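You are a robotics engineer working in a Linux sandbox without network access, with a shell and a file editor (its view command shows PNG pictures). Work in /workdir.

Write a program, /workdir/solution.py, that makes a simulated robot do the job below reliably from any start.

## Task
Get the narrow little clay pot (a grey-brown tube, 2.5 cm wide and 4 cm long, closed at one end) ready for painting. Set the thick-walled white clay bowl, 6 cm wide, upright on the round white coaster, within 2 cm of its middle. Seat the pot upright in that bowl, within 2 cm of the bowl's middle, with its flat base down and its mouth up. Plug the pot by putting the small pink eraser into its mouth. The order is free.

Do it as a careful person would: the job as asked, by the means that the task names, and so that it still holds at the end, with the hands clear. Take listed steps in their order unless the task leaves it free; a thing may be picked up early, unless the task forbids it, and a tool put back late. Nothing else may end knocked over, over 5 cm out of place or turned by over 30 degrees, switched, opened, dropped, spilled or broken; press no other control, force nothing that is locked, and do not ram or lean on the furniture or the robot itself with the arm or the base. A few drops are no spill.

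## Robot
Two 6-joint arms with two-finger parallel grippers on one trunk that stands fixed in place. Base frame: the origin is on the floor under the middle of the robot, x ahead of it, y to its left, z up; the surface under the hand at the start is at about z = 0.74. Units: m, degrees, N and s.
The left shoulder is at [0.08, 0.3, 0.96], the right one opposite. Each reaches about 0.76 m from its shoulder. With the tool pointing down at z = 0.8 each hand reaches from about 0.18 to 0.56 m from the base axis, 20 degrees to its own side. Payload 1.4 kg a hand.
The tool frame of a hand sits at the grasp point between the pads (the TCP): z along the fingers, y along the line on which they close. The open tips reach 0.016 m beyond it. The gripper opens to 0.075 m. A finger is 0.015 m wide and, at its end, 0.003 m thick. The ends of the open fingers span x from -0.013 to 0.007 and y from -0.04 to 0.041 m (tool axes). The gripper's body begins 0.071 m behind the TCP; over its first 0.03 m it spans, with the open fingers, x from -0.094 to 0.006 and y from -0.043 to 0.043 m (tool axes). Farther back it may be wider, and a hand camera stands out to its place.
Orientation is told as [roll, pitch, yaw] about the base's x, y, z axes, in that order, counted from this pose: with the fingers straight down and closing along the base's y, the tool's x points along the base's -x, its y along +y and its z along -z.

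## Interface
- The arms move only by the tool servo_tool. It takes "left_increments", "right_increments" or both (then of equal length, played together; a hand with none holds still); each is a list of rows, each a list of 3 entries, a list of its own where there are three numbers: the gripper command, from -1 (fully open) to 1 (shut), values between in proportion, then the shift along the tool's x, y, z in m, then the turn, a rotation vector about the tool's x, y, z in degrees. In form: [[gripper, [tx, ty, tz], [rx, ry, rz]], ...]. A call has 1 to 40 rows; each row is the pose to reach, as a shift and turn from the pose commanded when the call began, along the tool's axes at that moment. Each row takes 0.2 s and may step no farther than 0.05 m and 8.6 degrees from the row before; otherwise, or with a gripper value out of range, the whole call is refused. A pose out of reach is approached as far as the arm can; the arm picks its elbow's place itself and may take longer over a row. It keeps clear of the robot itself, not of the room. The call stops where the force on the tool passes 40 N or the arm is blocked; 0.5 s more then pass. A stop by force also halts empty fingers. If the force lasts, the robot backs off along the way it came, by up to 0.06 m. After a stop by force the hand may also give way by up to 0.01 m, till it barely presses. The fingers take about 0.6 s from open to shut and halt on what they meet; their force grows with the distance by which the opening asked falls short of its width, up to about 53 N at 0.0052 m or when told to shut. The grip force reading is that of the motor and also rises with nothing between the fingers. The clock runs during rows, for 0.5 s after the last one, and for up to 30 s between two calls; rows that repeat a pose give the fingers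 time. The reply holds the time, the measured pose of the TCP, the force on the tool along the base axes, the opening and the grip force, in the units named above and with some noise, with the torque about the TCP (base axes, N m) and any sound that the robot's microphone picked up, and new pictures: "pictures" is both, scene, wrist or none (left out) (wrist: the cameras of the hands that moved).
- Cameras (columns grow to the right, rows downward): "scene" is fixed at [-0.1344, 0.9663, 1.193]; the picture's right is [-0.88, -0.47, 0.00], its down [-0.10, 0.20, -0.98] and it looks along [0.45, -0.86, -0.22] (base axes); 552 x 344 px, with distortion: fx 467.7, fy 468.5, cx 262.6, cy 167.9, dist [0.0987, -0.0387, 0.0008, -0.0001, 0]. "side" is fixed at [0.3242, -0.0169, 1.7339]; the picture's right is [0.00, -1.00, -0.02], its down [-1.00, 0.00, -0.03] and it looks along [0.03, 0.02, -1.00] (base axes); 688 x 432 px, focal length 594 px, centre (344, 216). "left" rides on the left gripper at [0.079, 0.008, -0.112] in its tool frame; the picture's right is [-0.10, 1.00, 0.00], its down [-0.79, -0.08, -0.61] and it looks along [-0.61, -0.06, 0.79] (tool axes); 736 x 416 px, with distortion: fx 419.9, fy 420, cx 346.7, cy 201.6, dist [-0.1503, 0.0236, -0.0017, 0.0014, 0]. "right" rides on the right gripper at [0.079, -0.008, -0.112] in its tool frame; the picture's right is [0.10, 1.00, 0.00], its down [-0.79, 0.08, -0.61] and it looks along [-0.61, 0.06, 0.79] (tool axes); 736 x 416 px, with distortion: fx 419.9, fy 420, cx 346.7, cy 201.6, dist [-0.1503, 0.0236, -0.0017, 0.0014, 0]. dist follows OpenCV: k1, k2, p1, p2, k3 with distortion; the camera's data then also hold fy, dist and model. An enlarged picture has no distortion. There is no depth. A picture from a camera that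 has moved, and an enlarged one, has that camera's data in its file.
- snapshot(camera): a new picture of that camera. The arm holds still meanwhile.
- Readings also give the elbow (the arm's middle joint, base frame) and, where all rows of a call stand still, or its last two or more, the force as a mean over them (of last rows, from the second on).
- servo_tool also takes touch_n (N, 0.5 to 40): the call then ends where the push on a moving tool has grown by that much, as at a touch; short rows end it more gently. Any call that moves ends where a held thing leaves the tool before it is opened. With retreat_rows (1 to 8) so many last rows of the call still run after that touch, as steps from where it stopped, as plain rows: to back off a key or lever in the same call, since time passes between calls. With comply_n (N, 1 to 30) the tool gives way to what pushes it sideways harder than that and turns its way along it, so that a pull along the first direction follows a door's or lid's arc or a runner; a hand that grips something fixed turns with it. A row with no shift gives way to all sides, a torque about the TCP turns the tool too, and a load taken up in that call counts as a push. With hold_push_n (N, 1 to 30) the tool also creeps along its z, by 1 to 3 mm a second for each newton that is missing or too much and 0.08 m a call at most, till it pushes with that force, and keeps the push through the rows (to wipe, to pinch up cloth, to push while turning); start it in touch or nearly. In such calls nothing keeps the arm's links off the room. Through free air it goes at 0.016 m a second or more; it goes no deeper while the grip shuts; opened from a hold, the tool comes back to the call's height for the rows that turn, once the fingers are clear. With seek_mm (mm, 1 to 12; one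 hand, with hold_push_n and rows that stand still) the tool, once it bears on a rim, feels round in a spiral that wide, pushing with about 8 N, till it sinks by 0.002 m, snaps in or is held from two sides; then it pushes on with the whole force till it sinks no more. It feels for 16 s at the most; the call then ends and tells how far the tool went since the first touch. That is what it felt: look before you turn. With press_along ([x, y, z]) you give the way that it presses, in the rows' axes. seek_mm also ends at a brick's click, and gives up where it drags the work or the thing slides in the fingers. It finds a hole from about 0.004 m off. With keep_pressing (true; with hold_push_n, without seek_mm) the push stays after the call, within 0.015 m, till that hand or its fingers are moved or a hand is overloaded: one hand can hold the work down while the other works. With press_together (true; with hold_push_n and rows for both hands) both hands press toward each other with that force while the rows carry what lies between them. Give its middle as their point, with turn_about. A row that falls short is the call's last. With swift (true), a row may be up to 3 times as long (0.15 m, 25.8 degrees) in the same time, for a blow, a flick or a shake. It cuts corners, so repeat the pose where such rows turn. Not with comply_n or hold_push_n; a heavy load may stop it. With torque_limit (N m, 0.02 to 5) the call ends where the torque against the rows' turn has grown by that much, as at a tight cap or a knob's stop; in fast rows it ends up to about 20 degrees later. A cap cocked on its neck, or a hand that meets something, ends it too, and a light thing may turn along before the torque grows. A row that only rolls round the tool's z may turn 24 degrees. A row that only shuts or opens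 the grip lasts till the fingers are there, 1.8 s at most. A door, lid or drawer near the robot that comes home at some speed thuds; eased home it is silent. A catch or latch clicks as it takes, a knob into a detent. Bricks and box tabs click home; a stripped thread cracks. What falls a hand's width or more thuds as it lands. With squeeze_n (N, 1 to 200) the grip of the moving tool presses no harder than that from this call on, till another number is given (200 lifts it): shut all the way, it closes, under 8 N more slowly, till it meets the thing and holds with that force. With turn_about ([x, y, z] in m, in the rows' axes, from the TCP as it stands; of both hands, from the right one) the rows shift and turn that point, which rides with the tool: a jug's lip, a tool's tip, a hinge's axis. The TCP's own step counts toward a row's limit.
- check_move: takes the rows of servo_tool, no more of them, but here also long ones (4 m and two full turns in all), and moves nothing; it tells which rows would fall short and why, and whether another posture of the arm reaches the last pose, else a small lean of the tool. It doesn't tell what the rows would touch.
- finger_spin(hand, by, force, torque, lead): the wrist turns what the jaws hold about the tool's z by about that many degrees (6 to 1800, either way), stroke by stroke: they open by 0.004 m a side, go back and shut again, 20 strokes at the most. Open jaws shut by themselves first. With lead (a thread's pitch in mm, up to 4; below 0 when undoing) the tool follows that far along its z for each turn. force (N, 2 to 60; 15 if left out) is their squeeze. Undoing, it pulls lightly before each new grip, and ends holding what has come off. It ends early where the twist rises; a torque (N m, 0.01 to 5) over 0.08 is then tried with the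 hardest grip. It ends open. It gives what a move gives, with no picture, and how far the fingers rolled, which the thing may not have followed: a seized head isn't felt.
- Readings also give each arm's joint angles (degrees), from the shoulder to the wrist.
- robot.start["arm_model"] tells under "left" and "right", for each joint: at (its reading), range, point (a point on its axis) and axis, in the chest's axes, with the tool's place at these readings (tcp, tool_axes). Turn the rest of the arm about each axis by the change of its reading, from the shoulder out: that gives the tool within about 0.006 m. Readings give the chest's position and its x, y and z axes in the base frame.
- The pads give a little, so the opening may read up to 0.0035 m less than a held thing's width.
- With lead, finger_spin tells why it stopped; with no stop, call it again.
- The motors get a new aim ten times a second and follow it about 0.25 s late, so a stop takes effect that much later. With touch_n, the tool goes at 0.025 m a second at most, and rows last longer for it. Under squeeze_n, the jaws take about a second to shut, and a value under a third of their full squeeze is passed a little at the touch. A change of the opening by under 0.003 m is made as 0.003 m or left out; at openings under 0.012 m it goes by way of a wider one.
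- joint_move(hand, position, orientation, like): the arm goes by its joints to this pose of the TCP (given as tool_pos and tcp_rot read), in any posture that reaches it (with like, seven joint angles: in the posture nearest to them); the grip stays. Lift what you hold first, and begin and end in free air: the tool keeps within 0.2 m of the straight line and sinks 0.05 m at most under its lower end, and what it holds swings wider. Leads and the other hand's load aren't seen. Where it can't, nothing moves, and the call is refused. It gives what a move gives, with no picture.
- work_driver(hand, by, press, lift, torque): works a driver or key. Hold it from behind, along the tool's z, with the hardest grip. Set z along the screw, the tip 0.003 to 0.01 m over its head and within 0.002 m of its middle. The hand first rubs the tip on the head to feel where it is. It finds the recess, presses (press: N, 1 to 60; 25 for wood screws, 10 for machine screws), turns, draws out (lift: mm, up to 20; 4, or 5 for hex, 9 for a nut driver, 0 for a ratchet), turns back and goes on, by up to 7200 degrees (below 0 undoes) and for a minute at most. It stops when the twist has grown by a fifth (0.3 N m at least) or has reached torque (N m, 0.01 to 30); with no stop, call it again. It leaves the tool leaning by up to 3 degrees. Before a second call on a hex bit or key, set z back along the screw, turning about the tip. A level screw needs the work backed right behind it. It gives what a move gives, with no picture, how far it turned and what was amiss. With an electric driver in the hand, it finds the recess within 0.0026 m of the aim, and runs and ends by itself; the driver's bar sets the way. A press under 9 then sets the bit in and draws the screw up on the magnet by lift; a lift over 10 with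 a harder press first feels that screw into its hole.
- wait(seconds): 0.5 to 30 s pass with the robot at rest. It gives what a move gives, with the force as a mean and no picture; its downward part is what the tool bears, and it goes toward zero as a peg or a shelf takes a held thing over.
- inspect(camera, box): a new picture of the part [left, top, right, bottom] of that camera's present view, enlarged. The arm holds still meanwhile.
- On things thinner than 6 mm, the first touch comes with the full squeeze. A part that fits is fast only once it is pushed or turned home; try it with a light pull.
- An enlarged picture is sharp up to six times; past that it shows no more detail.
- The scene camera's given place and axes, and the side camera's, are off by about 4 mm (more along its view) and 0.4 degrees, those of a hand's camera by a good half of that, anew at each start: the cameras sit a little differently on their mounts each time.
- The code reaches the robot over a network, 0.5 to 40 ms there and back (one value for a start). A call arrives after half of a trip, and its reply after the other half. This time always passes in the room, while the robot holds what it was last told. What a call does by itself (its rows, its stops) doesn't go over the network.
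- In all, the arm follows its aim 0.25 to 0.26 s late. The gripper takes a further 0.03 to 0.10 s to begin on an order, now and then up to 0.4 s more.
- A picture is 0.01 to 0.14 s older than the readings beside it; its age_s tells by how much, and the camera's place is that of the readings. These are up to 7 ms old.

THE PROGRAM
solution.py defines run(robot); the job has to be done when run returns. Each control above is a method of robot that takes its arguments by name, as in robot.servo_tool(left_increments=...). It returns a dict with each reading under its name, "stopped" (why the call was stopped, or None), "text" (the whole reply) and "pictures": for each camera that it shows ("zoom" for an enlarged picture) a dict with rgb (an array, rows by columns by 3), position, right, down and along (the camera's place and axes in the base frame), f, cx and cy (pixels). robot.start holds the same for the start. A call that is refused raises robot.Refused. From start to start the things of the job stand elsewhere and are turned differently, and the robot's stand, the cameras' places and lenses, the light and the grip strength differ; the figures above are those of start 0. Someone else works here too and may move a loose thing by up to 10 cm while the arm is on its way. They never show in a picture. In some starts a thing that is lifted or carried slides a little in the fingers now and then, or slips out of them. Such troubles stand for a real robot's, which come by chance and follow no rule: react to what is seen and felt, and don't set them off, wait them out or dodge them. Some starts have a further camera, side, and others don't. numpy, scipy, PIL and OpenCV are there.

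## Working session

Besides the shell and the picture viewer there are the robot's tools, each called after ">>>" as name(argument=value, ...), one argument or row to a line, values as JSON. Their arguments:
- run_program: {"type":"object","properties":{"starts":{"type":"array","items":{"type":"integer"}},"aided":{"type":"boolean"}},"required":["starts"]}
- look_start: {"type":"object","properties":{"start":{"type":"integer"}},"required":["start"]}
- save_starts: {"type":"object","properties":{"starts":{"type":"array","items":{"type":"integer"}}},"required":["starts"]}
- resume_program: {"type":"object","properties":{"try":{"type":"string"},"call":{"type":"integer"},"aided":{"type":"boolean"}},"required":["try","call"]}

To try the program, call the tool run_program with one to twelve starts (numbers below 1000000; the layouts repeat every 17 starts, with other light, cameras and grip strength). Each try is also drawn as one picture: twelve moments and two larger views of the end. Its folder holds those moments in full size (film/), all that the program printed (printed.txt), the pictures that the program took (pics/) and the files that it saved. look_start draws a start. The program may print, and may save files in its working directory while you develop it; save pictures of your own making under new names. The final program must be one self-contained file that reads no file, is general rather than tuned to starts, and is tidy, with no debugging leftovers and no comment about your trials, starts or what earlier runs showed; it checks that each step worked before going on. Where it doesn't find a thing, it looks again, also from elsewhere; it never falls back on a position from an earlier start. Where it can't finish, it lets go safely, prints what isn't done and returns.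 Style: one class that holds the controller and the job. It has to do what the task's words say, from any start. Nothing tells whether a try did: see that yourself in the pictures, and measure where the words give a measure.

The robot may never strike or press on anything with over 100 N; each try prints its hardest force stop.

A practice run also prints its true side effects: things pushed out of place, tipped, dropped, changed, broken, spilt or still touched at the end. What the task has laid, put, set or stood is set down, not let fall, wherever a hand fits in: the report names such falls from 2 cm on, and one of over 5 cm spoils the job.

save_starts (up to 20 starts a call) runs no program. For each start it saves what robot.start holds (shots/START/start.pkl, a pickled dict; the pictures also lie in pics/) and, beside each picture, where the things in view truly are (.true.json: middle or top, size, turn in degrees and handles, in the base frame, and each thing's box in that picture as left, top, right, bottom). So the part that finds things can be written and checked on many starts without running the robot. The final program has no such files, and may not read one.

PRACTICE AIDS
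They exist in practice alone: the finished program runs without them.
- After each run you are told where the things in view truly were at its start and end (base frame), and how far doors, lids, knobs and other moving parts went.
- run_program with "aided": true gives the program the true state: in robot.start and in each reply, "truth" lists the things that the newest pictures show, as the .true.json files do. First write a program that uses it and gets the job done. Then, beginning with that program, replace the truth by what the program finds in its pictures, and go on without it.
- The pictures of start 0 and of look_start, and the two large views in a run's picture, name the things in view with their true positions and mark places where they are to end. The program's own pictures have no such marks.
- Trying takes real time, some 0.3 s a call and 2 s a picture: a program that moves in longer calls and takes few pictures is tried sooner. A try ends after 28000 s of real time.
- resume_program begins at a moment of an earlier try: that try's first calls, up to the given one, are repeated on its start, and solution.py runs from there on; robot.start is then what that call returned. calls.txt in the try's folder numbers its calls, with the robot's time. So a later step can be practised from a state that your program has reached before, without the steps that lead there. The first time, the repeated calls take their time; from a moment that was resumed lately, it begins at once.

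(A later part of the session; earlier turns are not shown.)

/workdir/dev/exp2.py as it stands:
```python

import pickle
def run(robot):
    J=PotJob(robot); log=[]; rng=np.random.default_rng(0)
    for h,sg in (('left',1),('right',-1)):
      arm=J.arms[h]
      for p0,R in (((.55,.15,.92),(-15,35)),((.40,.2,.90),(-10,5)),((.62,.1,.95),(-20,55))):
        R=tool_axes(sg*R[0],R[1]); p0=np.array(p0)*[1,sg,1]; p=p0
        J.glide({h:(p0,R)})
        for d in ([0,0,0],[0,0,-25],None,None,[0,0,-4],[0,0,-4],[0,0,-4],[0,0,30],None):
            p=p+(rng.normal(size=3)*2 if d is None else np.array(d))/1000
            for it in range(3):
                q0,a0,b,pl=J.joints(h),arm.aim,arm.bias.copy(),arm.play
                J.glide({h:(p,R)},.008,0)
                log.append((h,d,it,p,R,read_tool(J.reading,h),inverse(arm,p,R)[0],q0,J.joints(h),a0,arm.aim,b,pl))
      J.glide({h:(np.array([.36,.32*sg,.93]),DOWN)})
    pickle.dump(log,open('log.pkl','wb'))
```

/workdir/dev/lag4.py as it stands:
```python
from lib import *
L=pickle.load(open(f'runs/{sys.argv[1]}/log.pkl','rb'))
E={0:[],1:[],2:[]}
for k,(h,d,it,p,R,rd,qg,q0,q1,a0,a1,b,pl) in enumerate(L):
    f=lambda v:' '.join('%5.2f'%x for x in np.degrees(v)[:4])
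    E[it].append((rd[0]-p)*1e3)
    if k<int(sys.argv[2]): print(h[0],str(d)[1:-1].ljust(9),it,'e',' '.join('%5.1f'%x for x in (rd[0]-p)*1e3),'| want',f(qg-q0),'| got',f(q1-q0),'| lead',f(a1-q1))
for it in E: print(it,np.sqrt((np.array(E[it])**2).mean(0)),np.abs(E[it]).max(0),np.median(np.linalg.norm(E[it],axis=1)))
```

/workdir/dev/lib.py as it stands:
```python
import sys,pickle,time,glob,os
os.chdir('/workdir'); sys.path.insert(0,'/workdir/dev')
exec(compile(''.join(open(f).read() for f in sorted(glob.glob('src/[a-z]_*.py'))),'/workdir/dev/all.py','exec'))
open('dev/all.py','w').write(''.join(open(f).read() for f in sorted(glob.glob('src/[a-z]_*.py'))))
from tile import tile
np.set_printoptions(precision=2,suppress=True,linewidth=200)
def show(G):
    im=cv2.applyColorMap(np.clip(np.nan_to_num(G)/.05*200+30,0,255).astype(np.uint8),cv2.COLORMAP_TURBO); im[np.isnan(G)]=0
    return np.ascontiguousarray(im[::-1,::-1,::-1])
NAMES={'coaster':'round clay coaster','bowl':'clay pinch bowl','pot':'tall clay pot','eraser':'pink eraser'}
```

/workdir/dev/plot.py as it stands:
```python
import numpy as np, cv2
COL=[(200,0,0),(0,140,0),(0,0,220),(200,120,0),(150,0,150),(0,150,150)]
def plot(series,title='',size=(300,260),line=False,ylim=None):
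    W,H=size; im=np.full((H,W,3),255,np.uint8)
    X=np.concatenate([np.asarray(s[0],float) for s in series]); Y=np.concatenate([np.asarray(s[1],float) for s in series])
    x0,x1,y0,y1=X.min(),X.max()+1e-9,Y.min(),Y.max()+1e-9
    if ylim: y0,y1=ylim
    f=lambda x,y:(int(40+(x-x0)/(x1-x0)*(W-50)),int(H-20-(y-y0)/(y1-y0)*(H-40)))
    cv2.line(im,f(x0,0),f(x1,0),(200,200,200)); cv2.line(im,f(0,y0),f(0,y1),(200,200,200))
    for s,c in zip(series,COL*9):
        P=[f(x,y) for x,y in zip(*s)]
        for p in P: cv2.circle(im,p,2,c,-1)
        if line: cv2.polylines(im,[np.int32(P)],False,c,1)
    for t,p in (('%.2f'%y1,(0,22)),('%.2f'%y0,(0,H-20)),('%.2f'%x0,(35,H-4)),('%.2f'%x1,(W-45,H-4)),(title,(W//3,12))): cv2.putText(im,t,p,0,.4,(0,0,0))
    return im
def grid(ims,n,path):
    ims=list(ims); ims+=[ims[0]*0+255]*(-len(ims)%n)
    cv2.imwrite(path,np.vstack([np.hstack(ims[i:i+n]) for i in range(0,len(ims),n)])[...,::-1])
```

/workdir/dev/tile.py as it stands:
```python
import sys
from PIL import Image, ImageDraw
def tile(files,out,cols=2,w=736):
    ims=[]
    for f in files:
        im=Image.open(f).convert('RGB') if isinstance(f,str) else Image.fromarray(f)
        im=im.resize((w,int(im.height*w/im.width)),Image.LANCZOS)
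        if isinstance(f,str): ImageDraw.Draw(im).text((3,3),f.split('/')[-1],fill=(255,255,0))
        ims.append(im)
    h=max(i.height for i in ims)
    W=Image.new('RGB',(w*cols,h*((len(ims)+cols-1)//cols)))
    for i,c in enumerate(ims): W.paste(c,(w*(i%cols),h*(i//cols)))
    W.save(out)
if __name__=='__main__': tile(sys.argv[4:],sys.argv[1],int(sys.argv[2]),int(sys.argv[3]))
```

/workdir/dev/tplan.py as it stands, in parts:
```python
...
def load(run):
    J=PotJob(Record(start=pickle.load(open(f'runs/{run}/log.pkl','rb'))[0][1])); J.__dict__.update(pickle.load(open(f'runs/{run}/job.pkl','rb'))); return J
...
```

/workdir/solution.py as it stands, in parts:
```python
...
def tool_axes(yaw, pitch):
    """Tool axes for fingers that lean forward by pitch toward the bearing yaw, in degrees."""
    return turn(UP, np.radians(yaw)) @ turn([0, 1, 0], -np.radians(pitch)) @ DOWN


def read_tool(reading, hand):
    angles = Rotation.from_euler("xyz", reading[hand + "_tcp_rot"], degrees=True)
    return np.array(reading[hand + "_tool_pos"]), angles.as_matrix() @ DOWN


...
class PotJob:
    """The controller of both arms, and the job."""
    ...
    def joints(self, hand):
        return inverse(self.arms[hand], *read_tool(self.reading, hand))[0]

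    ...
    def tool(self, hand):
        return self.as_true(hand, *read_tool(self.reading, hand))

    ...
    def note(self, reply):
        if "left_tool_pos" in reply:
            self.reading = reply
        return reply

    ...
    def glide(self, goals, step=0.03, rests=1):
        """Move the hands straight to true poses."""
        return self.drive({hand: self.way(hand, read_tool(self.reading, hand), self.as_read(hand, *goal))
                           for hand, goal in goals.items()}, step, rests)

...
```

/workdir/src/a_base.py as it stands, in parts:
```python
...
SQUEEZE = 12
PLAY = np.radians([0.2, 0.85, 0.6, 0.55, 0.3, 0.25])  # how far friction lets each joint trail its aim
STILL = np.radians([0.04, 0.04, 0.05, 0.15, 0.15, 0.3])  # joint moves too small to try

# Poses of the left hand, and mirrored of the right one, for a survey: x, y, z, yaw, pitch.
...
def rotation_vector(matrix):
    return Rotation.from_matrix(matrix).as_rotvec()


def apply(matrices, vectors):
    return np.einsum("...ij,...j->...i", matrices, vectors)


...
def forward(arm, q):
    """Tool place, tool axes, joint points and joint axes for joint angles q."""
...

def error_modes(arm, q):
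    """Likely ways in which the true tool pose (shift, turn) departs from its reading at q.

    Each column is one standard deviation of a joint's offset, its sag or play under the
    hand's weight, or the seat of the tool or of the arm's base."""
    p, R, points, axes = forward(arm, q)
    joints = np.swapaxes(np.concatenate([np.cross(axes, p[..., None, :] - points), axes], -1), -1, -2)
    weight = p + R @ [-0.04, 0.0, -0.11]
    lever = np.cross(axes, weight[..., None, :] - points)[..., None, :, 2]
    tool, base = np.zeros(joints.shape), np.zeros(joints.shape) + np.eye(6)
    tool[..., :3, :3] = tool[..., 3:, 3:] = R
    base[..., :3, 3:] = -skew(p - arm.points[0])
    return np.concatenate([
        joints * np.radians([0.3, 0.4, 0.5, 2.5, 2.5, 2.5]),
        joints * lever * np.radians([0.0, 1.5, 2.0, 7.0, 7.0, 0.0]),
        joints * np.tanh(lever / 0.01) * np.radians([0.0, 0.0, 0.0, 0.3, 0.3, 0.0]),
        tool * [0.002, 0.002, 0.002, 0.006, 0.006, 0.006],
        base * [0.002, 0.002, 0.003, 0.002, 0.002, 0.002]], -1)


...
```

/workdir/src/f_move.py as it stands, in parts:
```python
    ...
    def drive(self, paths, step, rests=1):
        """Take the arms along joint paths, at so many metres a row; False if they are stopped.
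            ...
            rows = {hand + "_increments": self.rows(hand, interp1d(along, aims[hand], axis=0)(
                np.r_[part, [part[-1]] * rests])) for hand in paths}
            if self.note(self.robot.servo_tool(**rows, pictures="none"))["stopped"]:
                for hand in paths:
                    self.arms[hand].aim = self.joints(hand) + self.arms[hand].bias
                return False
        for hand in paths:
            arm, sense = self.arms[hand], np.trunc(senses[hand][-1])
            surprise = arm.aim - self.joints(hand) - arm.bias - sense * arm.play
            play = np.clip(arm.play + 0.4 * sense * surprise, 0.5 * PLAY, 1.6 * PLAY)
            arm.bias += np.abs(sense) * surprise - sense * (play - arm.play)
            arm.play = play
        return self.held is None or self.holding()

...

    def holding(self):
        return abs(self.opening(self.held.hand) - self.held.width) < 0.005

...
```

View /workdir/view/lag5.png

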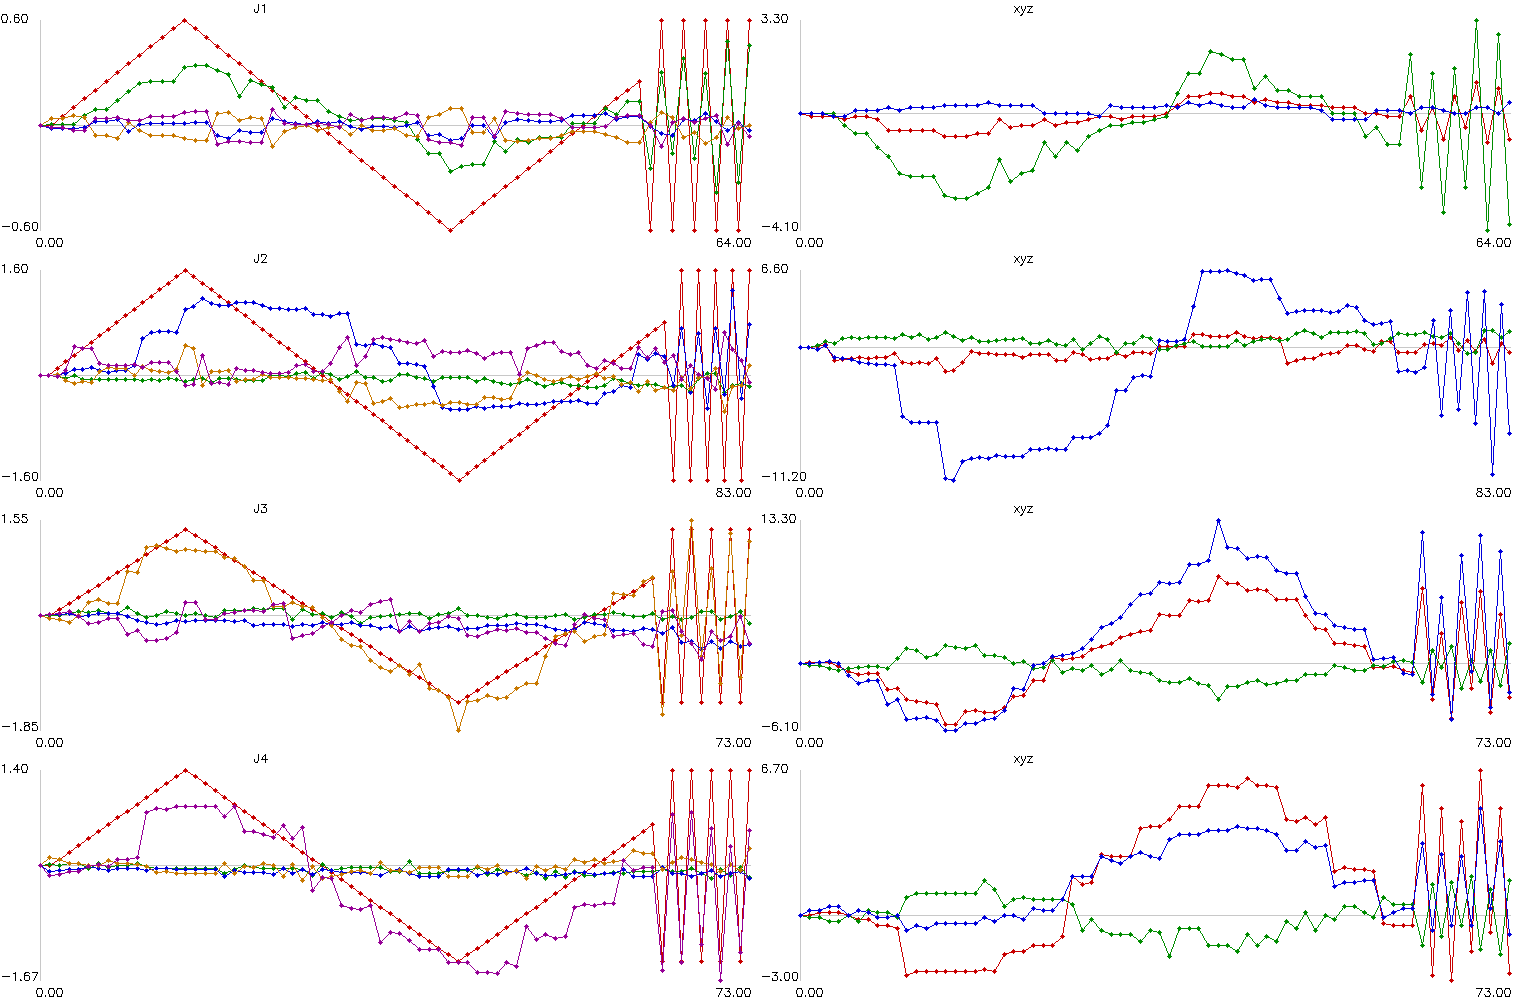

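```bash
cd /workdir; cat > dev/exp4.py <<'E'

import pickle
def run(robot):
    J=PotJob(robot); log=[]; h='left'; arm=J.arms[h]
    J.glide({h:(np.array([.55,.15,.92]),tool_axes(-15,35))})
    J.note(robot.servo_tool(left_increments=J.rows(h,J.joints(h)[None]),pictures='none'))
    R=read_tool(J.reading,h)[1]
    def go(tag,d,n=1,rests=0,**k):
        rows=[[-1,(np.array(d)*i/n/1000@R).tolist(),[0,0,0]] for i in list(range(1,n+1))+[n]*rests]
        J.note(robot.servo_tool(left_increments=rows,pictures='none',**k))
        log.append((tag,J.joints(h),read_tool(J.reading,h),J.reading['clock']))
    for tag,(d,n,rests,k) in enumerate([([0,0,0],1,0,{}),([0,0,.05],1,0,{}),([0,0,.4],1,0,{}),([0,0,1],1,0,{}),([0,1,0],1,0,{}),([0,0,1],8,0,{}),([0,0,1],1,6,{}),([0,0,1],1,0,dict(touch_n=30)),
            ([0,0,20],2,0,{}),([0,0,20],2,5,{}),([0,0,20],20,0,{}),([0,0,20],4,0,dict(touch_n=30))]):
        for i in range(24): go(tag,np.array(d)*(-1)**i,n,rests,**k)
    pickle.dump(log,open('log.pkl','wb'))
E
cat src/[a-z]_*.py dev/exp4.py > solution.py; python -m py_compile solution.py
cat > dev/lag6.py <<'E'
from lib import *
from plot import *
L=pickle.load(open(f'runs/{sys.argv[1]}/log.pkl','rb')); ims=[]
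for rng in (range(8),range(8,12)):
    S=[l for l in L if l[0] in rng]; q=np.degrees([l[1] for l in S]); n=np.arange(len(S)); p=np.array([l[2][0] for l in S])*1e3
    if rng[0]:
        for a in (p,q):
            for s in (0,1): a[s::2]-=a[s::2].mean(0)
    else: q-=q[0]; p-=p[0]
    ims+=[plot([(n/24,q[:,i]) for i in range(6)],'J',(1500,250),True),plot([(n/24,p[:,i]) for i in range(3)],'xyz',(1500,250),True)]
grid(ims,1,'view/lag6.png')
E
```

```text
(no output)
```

>>> run_program(
  starts=[14],
  aided=true,
)

```text
start 14: the program ran to its end; ended at 416 s after 290 calls; force stops 0; side effects: none; picture: runs/010_start14/film.png
truly, at the start (base frame, m): clay pinch bowl middle [0.647, 0.316, 0.751], turned -62.0 degrees; round clay coaster middle [0.564, 0.051, 0.744], turned -123.0 degrees; tall clay pot middle [0.556, -0.009, 0.76], turned -73.0 degrees; pink eraser middle [0.6, 0.237, 0.753], turned 161.0 degrees; round sponge middle [0.583, -0.351, 0.754]; front end flap middle [0.668, -0.241, 0.892], turned to 22.0 degrees (shut -90.0, open 22.0); terracotta clay pack middle [0.56, -0.1, 0.755], turned -90.0 degrees; lump of soft clay middle [0.52, 0.735, 0.766]; yellow slip cup middle [0.635, -0.121, 0.756], turned -90.0 degrees; canvas board middle [0.545, 0.73, 0.746], turned -90.0 degrees; clay pack middle [0.728, -0.234, 0.774], turned -85.0 degrees; sanding sponge middle [0.543, 0.373, 0.753]; clay roller middle [0.605, 0.73, 0.765], turned -90.0 degrees; green clay shaper middle [0.75, -0.384, 0.745], turned -90.0 degrees; emery cloth middle [0.641, 0.45, 0.743], its own corners [[0.591, 0.476, 0.755], [0.547, 0.404, 0.744], [0.758, 0.437, 0.745], [0.724, 0.484, 0.74]], 100% lying open; far side flap middle [0.808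, -0.307, 0.894], turned to 26.0 degrees (shut -90.0, open 26.0)
truly, at the end (base frame, m): clay pinch bowl middle [0.647, 0.316, 0.751], turned -62.0 degrees; round clay coaster middle [0.564, 0.051, 0.744], turned -123.0 degrees; tall clay pot middle [0.556, -0.009, 0.76], turned -73.0 degrees; pink eraser middle [0.6, 0.237, 0.753], turned 161.0 degrees; clay stopper middle [0.561, 0.173, 0.748], turned -90.0 degrees; small clay dish middle [0.61, 0.147, 0.747], turned -90.0 degrees; paper towel middle [0.612, 0.186, 0.741], its own corners [[0.529, 0.32, 0.74], [0.552, 0.012, 0.74], [0.731, 0.093, 0.74], [0.692, 0.331, 0.741]], 100% lying open; paper towel middle [0.606, 0.246, 0.74], its own corners [[0.533, 0.325, 0.74], [0.541, 0.142, 0.74], [0.696, 0.154, 0.74], [0.66, 0.366, 0.74]], 100% lying open; toothpick middle [0.665, 0.143, 0.742], turned -168.0 degrees; clay coil middle [0.658, 0.091, 0.745], turned -132.0 degrees; round sponge middle [0.583, -0.351, 0.754]; steel pottery rib middle [0.675, 0.061, 0.741], turned -90.0 degrees; steel modelling tool middle [0.706, 0.231, 0.743], turned 91.0 degrees; sanding sponge middle [0.543, 0.373, 0.753]; front end flap middle [0.668, -0.241, 0.892], turned to 22.0 degrees (shut -90.0, open 22.0); terracotta clay pack middle [0.56, -0.1, 0.755], turned -90.0 degrees
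truly, parts that move: front end flap turns from -90 (shut) to 22 (open) degrees: 22 at the start, 22 to 22 on the way, 22 at the end; far side flap turns from -90 (shut) to 26 (open) degrees: 26 at the start, 26 to 26 on the way, 26 at the end
```

```bash
cd /workdir/dev; python lag6.py 010_start14
```

```text
(no output)
```

View /workdir/view/lag6.png

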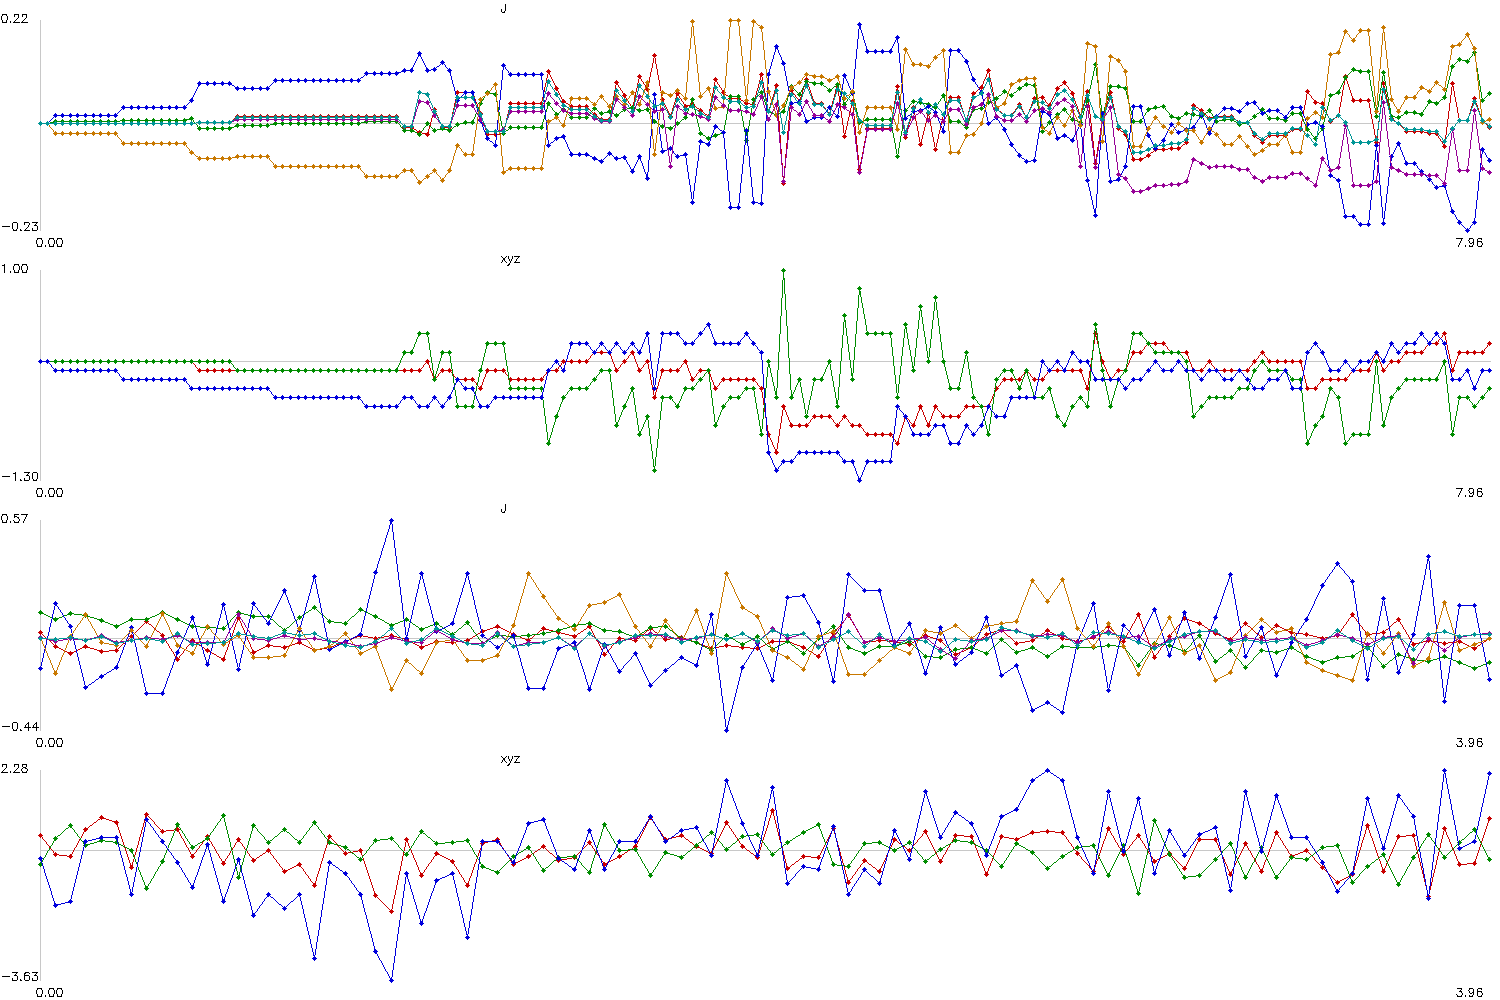

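```bash
cd /workdir; python - <<'E'
s=open('dev/exp4.py').read()
a=s.index('    def go('); b=s.index('    pickle.dump')
s=s[:a]+'''    def go(tag,d,r,n=1,rests=0):
        rows=[[-1,(np.array(d)*i/n/1000@R).tolist(),[0,r*i/n,0]] for i in list(range(1,n+1))+[n]*rests]
        J.note(robot.servo_tool(left_increments=rows,pictures='none'))
        log.append((tag,J.joints(h),read_tool(J.reading,h),J.reading['clock']))
    for tag,(d,r,n,rests) in enumerate([([0,0,0],.03,1,0),([0,0,0],.07,1,0),([0,0,0],.15,1,0),([0,0,1],.03,1,0),([0,0,1],.15,1,0),([0,0,1],.15,4,0),([0,0,1],.15,1,3),([0,0,1],0,1,0),
            ([0,0,20],0,2,0),([0,0,20],.03,2,0),([0,0,20],.15,2,0),([0,0,20],.15,6,2)]):
        for i in range(24): go(tag,np.array(d)*(-1)**i,r*(-1)**i,n,rests)
'''+s[b:]
open('dev/exp5.py','w').write(s)
E
cat src/[a-z]_*.py dev/exp5.py > solution.py; python -m py_compile solution.py
```

```text
(no output)
```

>>> run_program(
  starts=[14],
  aided=true,
)

```text
start 14: the program ran to its end; ended at 291 s after 290 calls; force stops 0; side effects: none; picture: runs/011_start14/film.png
truly, at the start (base frame, m): clay pinch bowl middle [0.647, 0.316, 0.751], turned -62.0 degrees; round clay coaster middle [0.564, 0.051, 0.744], turned -123.0 degrees; tall clay pot middle [0.556, -0.009, 0.76], turned -73.0 degrees; pink eraser middle [0.6, 0.237, 0.753], turned 161.0 degrees; round sponge middle [0.583, -0.351, 0.754]; front end flap middle [0.668, -0.241, 0.892], turned to 22.0 degrees (shut -90.0, open 22.0); terracotta clay pack middle [0.56, -0.1, 0.755], turned -90.0 degrees; lump of soft clay middle [0.52, 0.735, 0.766]; yellow slip cup middle [0.635, -0.121, 0.756], turned -90.0 degrees; canvas board middle [0.545, 0.73, 0.746], turned -90.0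 degrees; clay pack middle [0.728, -0.234, 0.774], turned -85.0 degrees; sanding sponge middle [0.543, 0.373, 0.753]; clay roller middle [0.605, 0.73, 0.765], turned -90.0 degrees; green clay shaper middle [0.75, -0.384, 0.745], turned -90.0 degrees; emery cloth middle [0.641, 0.45, 0.743], its own corners [[0.591, 0.476, 0.755], [0.547, 0.404, 0.744], [0.758, 0.437, 0.745], [0.724, 0.484, 0.74]], 100% lying open; far side flap middle [0.808, -0.307, 0.894], turned to 26.0 degrees (shut -90.0, open 26.0)
truly, at the end (base frame, m): clay pinch bowl middle [0.647, 0.316, 0.751], turned -62.0 degrees; round clay coaster middle [0.564, 0.051, 0.744], turned -123.0 degrees; tall clay pot middle [0.556, -0.009, 0.76], turned -73.0 degrees; pink eraser middle [0.6, 0.237, 0.753], turned 161.0 degrees; clay stopper middle [0.561, 0.173, 0.748], turned -90.0 degrees; small clay dish middle [0.61, 0.147, 0.747], turned -90.0 degrees; paper towel middle [0.612, 0.186, 0.741], its own corners [[0.529, 0.32, 0.74], [0.552, 0.012, 0.74], [0.731, 0.093, 0.74], [0.692, 0.331, 0.741]], 100% lying open; paper towel middle [0.606, 0.246, 0.74], its own corners [[0.533, 0.325, 0.74], [0.541, 0.142, 0.74], [0.696, 0.154, 0.74], [0.66, 0.366, 0.74]], 100% lying open; toothpick middle [0.665, 0.143, 0.742], turned -168.0 degrees; clay coil middle [0.658, 0.091, 0.745], turned -132.0 degrees; round sponge middle [0.583, -0.351, 0.754]; steel pottery rib middle [0.675, 0.061, 0.741], turned -90.0 degrees; steel modelling tool middle [0.706, 0.231, 0.743], turned 91.0 degrees; sanding sponge middle [0.543, 0.373, 0.753]; front end flap middle [0.668, -0.241, 0.892], turned to 22.0 degrees (shut -90.0, open 22.0); terracotta clay pack middle [0.56, -0.1, 0.755], turned -90.0 degrees
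truly, parts that move: front end flap turns from -90 (shut) to 22 (open) degrees: 22 at the start, 22 to 22 on the way, 22 at the end; far side flap turns from -90 (shut) to 26 (open) degrees: 26 at the start, 26 to 26 on the way, 26 at the end
```

```bash
cd /workdir/dev; python lag6.py 011_start14
```

```text
(no output)
```

View /workdir/view/lag6.png

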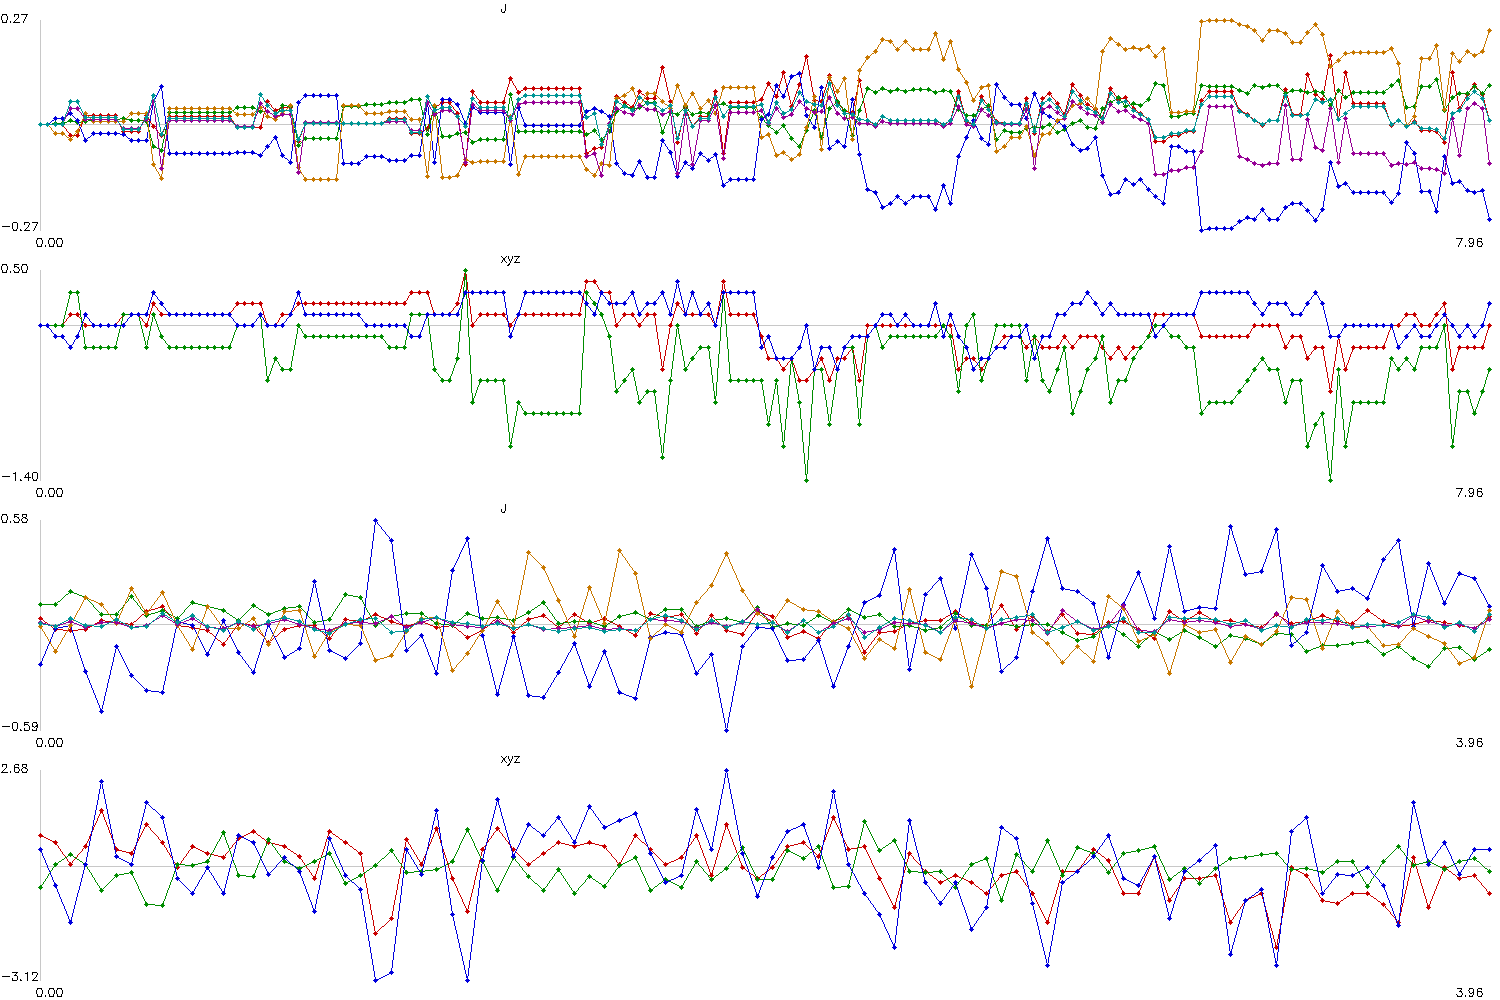

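```bash
cd /workdir; cat > dev/lag7.py <<'E'
from lib import *
L=pickle.load(open(f'runs/{sys.argv[1]}/log.pkl','rb'))
G={}; g=-1
for k,(h,d,it,p,R,rd,qg,q0,q1,a0,a1,b,pl) in enumerate(L):
    if d==[0,0,0] and it==0: g+=1
    G.setdefault(g,[]).append((np.degrees(q1-q0),np.degrees(a1-q1)))
for g,S in G.items():
    dq,lead=map(np.array,zip(*S)); out=[]
    for j in range(6):
        th=[.1,.15,.3,.3,.15,.15][j]; u,d=lead[dq[:,j]>th,j],lead[dq[:,j]<-th,j]
        out.append('%5.2f %4.2f(%4.2f)'%((u.mean()+d.mean())/2,(u.mean()-d.mean())/2,np.r_[u-u.mean(),d-d.mean()].std()) if len(u) and len(d) else ' '*16)
    print(g,*out,sep=' | ')
E
cd dev; python lag7.py 008_start14
cd ..; python - <<'E'
s=open('src/f_move.py').read()
s=s.replace('''            surprise = arm.aim - self.joints(hand) - arm.bias - sense * arm.play
            play = np.clip(arm.play + 0.4 * sense * surprise, 0.5 * PLAY, 1.6 * PLAY)
            arm.bias += np.abs(sense) * surprise - sense * (play - arm.play)
            arm.play = play
''','''            surprise = arm.aim - self.joints(hand) - arm.bias - sense * arm.play
            far = np.abs(paths[hand][-1] - paths[hand][0]).max() > np.radians(10)
            arm.bias += (0.6 if far else 0.2) * np.abs(sense) * surprise
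            arm.play = np.clip(arm.play + 0.12 * sense * surprise, 0.5 * PLAY, 1.6 * PLAY)
''')
s=s.replace('''    def holding(self''','''    def nudge(self, hand, p, R, step=0.01):
        """A short move to a true pose, by only those joints that help more than they jitter."""
        q, (here, axes) = self.joints(hand), self.tool(hand)
        wanted = CARE * np.r_[p - here, rotation_vector(R @ axes.T)]
        effects = CARE[:, None] * jacobian(self.arms[hand], q) * JOINT_CHOICES[:, None]
        moves = np.linalg.pinv(effects) @ wanted
        costs = ((apply(effects, moves) - wanted) ** 2).sum(1) + 0.7 * ((effects * JITTER) ** 2).sum((1, 2))
        return self.drive({hand: np.linspace(q, q + moves[costs.argmin()], 2)}, step, rests=0)

    def settle(self, hand, p, R, tolerance=0.001, step=0.01):
        """Move to a true pose nearby, and correct until the readings are within a tolerance of it."""
        if np.linalg.norm(p - self.tool(hand)[0]) > 0.012 and not self.glide({hand: (p, R)}, step, rests=0):
            return False
        for _ in range(8):
            here, axes = self.tool(hand)
            if np.linalg.norm(CARE * np.r_[p - here, rotation_vector(R @ axes.T)]) < tolerance:
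                break
            if not self.nudge(hand, p, R, step):
                return False
        return True

    def holding(self''')
open('src/f_move.py','w').write(s)
s=open('src/a_base.py').read()
s=s.replace('''PLAY = np.radians([0.2, 0.85, 0.6, 0.55, 0.3, 0.25])  # how far friction lets each joint trail its aim
STILL = np.radians([0.04, 0.04, 0.05, 0.15, 0.15, 0.3])  # joint moves too small to try
''','''PLAY = np.radians([0.1, 0.65, 0.4, 0.28, 0.2, 0.2])  # how far friction lets each joint trail its aim
JITTER = np.radians([0.06, 0.15, 0.2, 0.15, 0.15, 0.15])  # scatter of a joint that is moved
STILL = np.radians(0.05)  # a joint's move that is too small to try
CARE = np.array([1, 1, 0.5, 0.025, 0.025, 0.008])  # weights of the tool's shift and turn in fine moves
JOINT_CHOICES = np.array(list(np.ndindex(*[2] * 6)))
''')
s=s.replace('''def error_modes(arm, q):''','''def jacobian(arm, q):
    """The tool's shift and turn (rows) for a turn of each joint (columns)."""
    p, _, points, axes = forward(arm, q)
    return np.swapaxes(np.concatenate([np.cross(axes, p[..., None, :] - points), axes], -1), -1, -2)


def error_modes(arm, q):''')
s=s.replace('''    joints = np.swapaxes(np.concatenate([np.cross(axes, p[..., None, :] - points), axes], -1), -1, -2)
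''','''    joints = jacobian(arm, q)
''')
open('src/a_base.py','w').write(s)
s=open('dev/exp2.py').read()
s=s.replace("for it in range(3):","for it in range(4):").replace("J.glide({h:(p,R)},.008,0)","J.glide({h:(p,R)},.008,0) if it==0 and d and abs(d[2])>10 else J.nudge(h,p,R)")
open('dev/exp2.py','w').write(s)
s=open('dev/lag4.py').read()
s=s.replace("E={0:[],1:[],2:[]}","E={}").replace("E[it].append((rd[0]-p)*1e3)","E.setdefault((str(d),it),[]).append(np.r_[(rd[0]-p)*1e3,np.degrees(np.linalg.norm(rotation_vector(rd[1]@R.T)))])").replace("np.linalg.norm(E[it],axis=1)","np.linalg.norm(np.array(E[it])[:,:2],axis=1)")
open('dev/lag4.py','w').write(s)
E
cat src/[a-z]_*.py dev/exp2.py > solution.py; python -m py_compile solution.py
```

```text
0 |  0.08 0.09(0.07) | -0.12 0.71(0.07) | -0.14 0.39(0.15) |  0.02 0.24(0.26) | -0.02 0.10(0.10) |  0.10 0.15(0.00)
1 |  0.06 0.06(0.11) | -0.19 0.68(0.15) | -0.12 0.36(0.25) |  0.14 0.19(0.16) | -0.05 0.09(0.11) |  0.09 0.01(0.12)
2 | -0.04 0.06(0.09) | -0.12 0.93(0.14) | -0.13 0.35(0.21) |  0.26 0.38(0.19) | -0.06 0.01(0.00) |                 
3 | -0.01 0.06(0.06) | -0.15 0.70(0.15) | -0.01 0.29(0.22) | -0.15 0.22(0.24) | -0.04 0.07(0.13) |                 
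4 | -0.07 0.05(0.08) | -0.14 0.55(0.12) | -0.10 0.33(0.20) |  0.03 0.17(0.20) | -0.01 0.08(0.09) |                 
5 |  0.05 0.06(0.08) | -0.14 0.80(0.13) | -0.11 0.22(0.18) |  0.09 0.14(0.26) | -0.03 0.16(0.16) |                 
```

>>> run_program(
  starts=[31],
  aided=true,
)

```text
start 31: the program ran to its end; ended at 199 s after 224 calls; force stops 0; side effects: none; picture: runs/012_start31/film.png
truly, at the start (base frame, m): clay pinch bowl middle [0.647, 0.316, 0.751], turned -62.0 degrees; round clay coaster middle [0.564, 0.051, 0.744], turned -123.0 degrees; tall clay pot middle [0.556, -0.009, 0.76], turned -73.0 degrees; pink eraser middle [0.6, 0.237, 0.753], turned 161.0 degrees; sanding sponge middle [0.543, 0.373, 0.753]; round sponge middle [0.583, -0.351, 0.754]; clay stopper middle [0.561, 0.173, 0.748], turned -90.0 degrees; paper towel middle [0.606, 0.246, 0.74], its own corners [[0.533, 0.325, 0.74], [0.541, 0.142, 0.74], [0.696, 0.154, 0.74], [0.66, 0.366, 0.74]], 100% lying open; front end flap middle [0.668, -0.241, 0.892], turned to 22.0 degrees (shut -90.0, open 22.0); terracotta clay pack middle [0.56, -0.1, 0.755], turned -90.0 degrees; paper towel middle [0.612, 0.186, 0.741], its own corners [[0.529, 0.32, 0.74], [0.552, 0.012, 0.74], [0.731, 0.093, 0.74], [0.692, 0.331, 0.741]], 100% lying open; small clay dish middle [0.61, 0.147, 0.747], turned -90.0 degrees; emery cloth middle [0.641, 0.45, 0.743], its own corners [[0.591, 0.476, 0.755], [0.547, 0.404, 0.744], [0.758, 0.437, 0.745], [0.724, 0.484, 0.74]], 100% lying open; yellow slip cup middle [0.635, -0.121, 0.756], turned -90.0 degrees; toothpick middle [0.665, 0.143, 0.742], turned -168.0 degrees; steel modelling tool middle [0.706, 0.231, 0.743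], turned 91.0 degrees
truly, at the end (base frame, m): clay pinch bowl middle [0.647, 0.316, 0.751], turned -62.0 degrees; round clay coaster middle [0.564, 0.051, 0.744], turned -123.0 degrees; tall clay pot middle [0.556, -0.009, 0.76], turned -73.0 degrees; pink eraser middle [0.6, 0.237, 0.753], turned 161.0 degrees; sanding sponge middle [0.543, 0.373, 0.753]; round sponge middle [0.583, -0.351, 0.754]; clay stopper middle [0.561, 0.173, 0.748], turned -90.0 degrees; front end flap middle [0.668, -0.241, 0.892], turned to 22.0 degrees (shut -90.0, open 22.0); paper towel middle [0.606, 0.246, 0.74], its own corners [[0.533, 0.325, 0.74], [0.541, 0.142, 0.74], [0.696, 0.154, 0.74], [0.66, 0.366, 0.74]], 100% lying open; terracotta clay pack middle [0.56, -0.1, 0.755], turned -90.0 degrees; paper towel middle [0.612, 0.186, 0.741], its own corners [[0.529, 0.32, 0.74], [0.552, 0.012, 0.74], [0.731, 0.093, 0.74], [0.692, 0.331, 0.741]], 100% lying open; small clay dish middle [0.61, 0.147, 0.747], turned -90.0 degrees; emery cloth middle [0.641, 0.45, 0.743], its own corners [[0.591, 0.476, 0.755], [0.547, 0.404, 0.744], [0.758, 0.437, 0.745], [0.724, 0.484, 0.74]], 100% lying open; yellow slip cup middle [0.635, -0.121, 0.756], turned -90.0 degrees; toothpick middle [0.665, 0.143, 0.742], turned -168.0 degrees; steel modelling tool middle [0.706, 0.231, 0.743], turned 91.0 degrees
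truly, parts that move: front end flap turns from -90 (shut) to 22 (open) degrees: 22 at the start, 22 to 22 on the way, 22 at the end; near side flap turns from -90 (shut) to 78 (open) degrees: 78 at the start, 78 to 78 on the way, 78 at the end; far side flap turns from -90 (shut) to 26 (open) degrees: 26 at the start, 26 to 26 on the way, 26 at the end
```

```bash
cd /workdir/dev; python lag4.py 012_start31 0; python lag7.py 012_start31
```

```text
('[0, 0, 0]', 0) [0.57 0.58 1.68 0.76] [0.9  0.9  3.5  1.14] 0.7301162633521392
('[0, 0, 0]', 1) [0.95 0.51 1.27 0.74] [2.1 1.1 2.7 1.1] 0.6117038066138998
('[0, 0, 0]', 2) [0.71 0.8  1.13 0.84] [1.1 1.5 1.9 1.2] 0.8332291507670826
('[0, 0, 0]', 3) [0.43 0.52 0.99 1.01] [0.8  1.   1.5  1.89] 0.6433978400209964
('[0, 0, -25]', 0) [1.43 0.91 2.38 0.36] [3.3  1.2  3.7  0.61] 1.2205455727822545
('[0, 0, -25]', 1) [0.76 0.7  1.3  0.95] [1.6 1.2 2.2 1.5] 0.8877240841993934
('[0, 0, -25]', 2) [0.72 0.41 1.17 0.95] [1.5  0.8  2.2  1.39] 0.5389025383016335
('[0, 0, -25]', 3) [0.76 0.47 0.78 0.88] [1.5 0.8 1.4 1.3] 0.802823046357114
('None', 0) [0.77 0.7  1.5  1.6 ] [1.56 1.45 2.95 3.  ] 0.8696815420115777
('None', 1) [0.55 0.49 1.09 1.46] [1.18 0.86 2.14 2.82] 0.6808195679333997
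('None', 2) [0.53 0.57 0.8  1.52] [1.27 1.39 1.46 2.96] 0.541548108987151
('None', 3) [0.69 0.54 1.09 1.39] [1.44 1.16 2.88 2.5 ] 0.7411256987113412
('[0, 0, -4]', 0) [0.78 0.59 1.65 1.9 ] [2.04 1.44 3.55 2.75] 0.617804214635028
('[0, 0, -4]', 1) [0.8  0.46 1.36 1.85] [2.54 0.85 5.15 2.76] 0.5484646717382458
('[0, 0, -4]', 2) [0.63 0.58 1.07 1.88] [1.42 1.15 3.35 3.25] 0.7566653010855731
('[0, 0, -4]', 3) [0.49 0.53 0.97 1.91] [1.08 1.35 2.6  3.38] 0.5532876757799237
('[0, 0, 30]', 0) [1.02 1.37 1.63 0.29] [2.04 2.55 3.04 0.38] 1.142233241161271
('[0, 0, 30]', 1) [0.48 1.07 1.38 1.18] [0.82 1.95 2.84 1.62] 1.0099876286556926
('[0, 0, 30]', 2) [0.73 0.52 1.44 1.25] [1.48 0.85 3.24 1.71] 0.8371877461103994
('[0, 0, 30]', 3) [0.52 0.49 0.79 1.07] [0.82 1.05 1.54 1.8 ] 0.7104686607987614
0 |  0.02 -0.02(0.06) |  0.11 0.51(0.23) |  0.38 0.47(0.44) | -0.23 0.09(0.30) |  0.11 0.14(0.16) |  0.01 0.21(0.13)
1 |  0.28 0.03(0.17) | -0.12 0.66(0.11) | -0.09 0.35(0.36) |  0.07 0.15(0.24) |                  |  0.14 0.19(0.13)
2 | -0.00 0.12(0.09) | -0.08 0.97(0.14) | -0.26 -0.20(0.15) |  0.00 0.16(0.31) |  0.27 0.14(0.29) |  0.06 0.22(0.12)
3 |  0.08 -0.08(0.07) | -0.25 0.72(0.11) |  0.01 -0.00(0.15) | -0.05 0.01(0.26) | -0.05 -0.06(0.21) | -0.05 0.24(0.10)
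4 | -0.12 0.02(0.12) | -0.25 0.63(0.30) |  0.31 0.27(0.41) | -0.14 0.12(0.16) |                  | -0.05 0.27(0.11)
5 |  0.06 -0.07(0.09) | -0.27 0.79(0.39) |  0.16 0.14(0.38) |  0.01 0.03(0.26) | -0.07 0.26(0.25) |  0.03 0.29(0.11)
```

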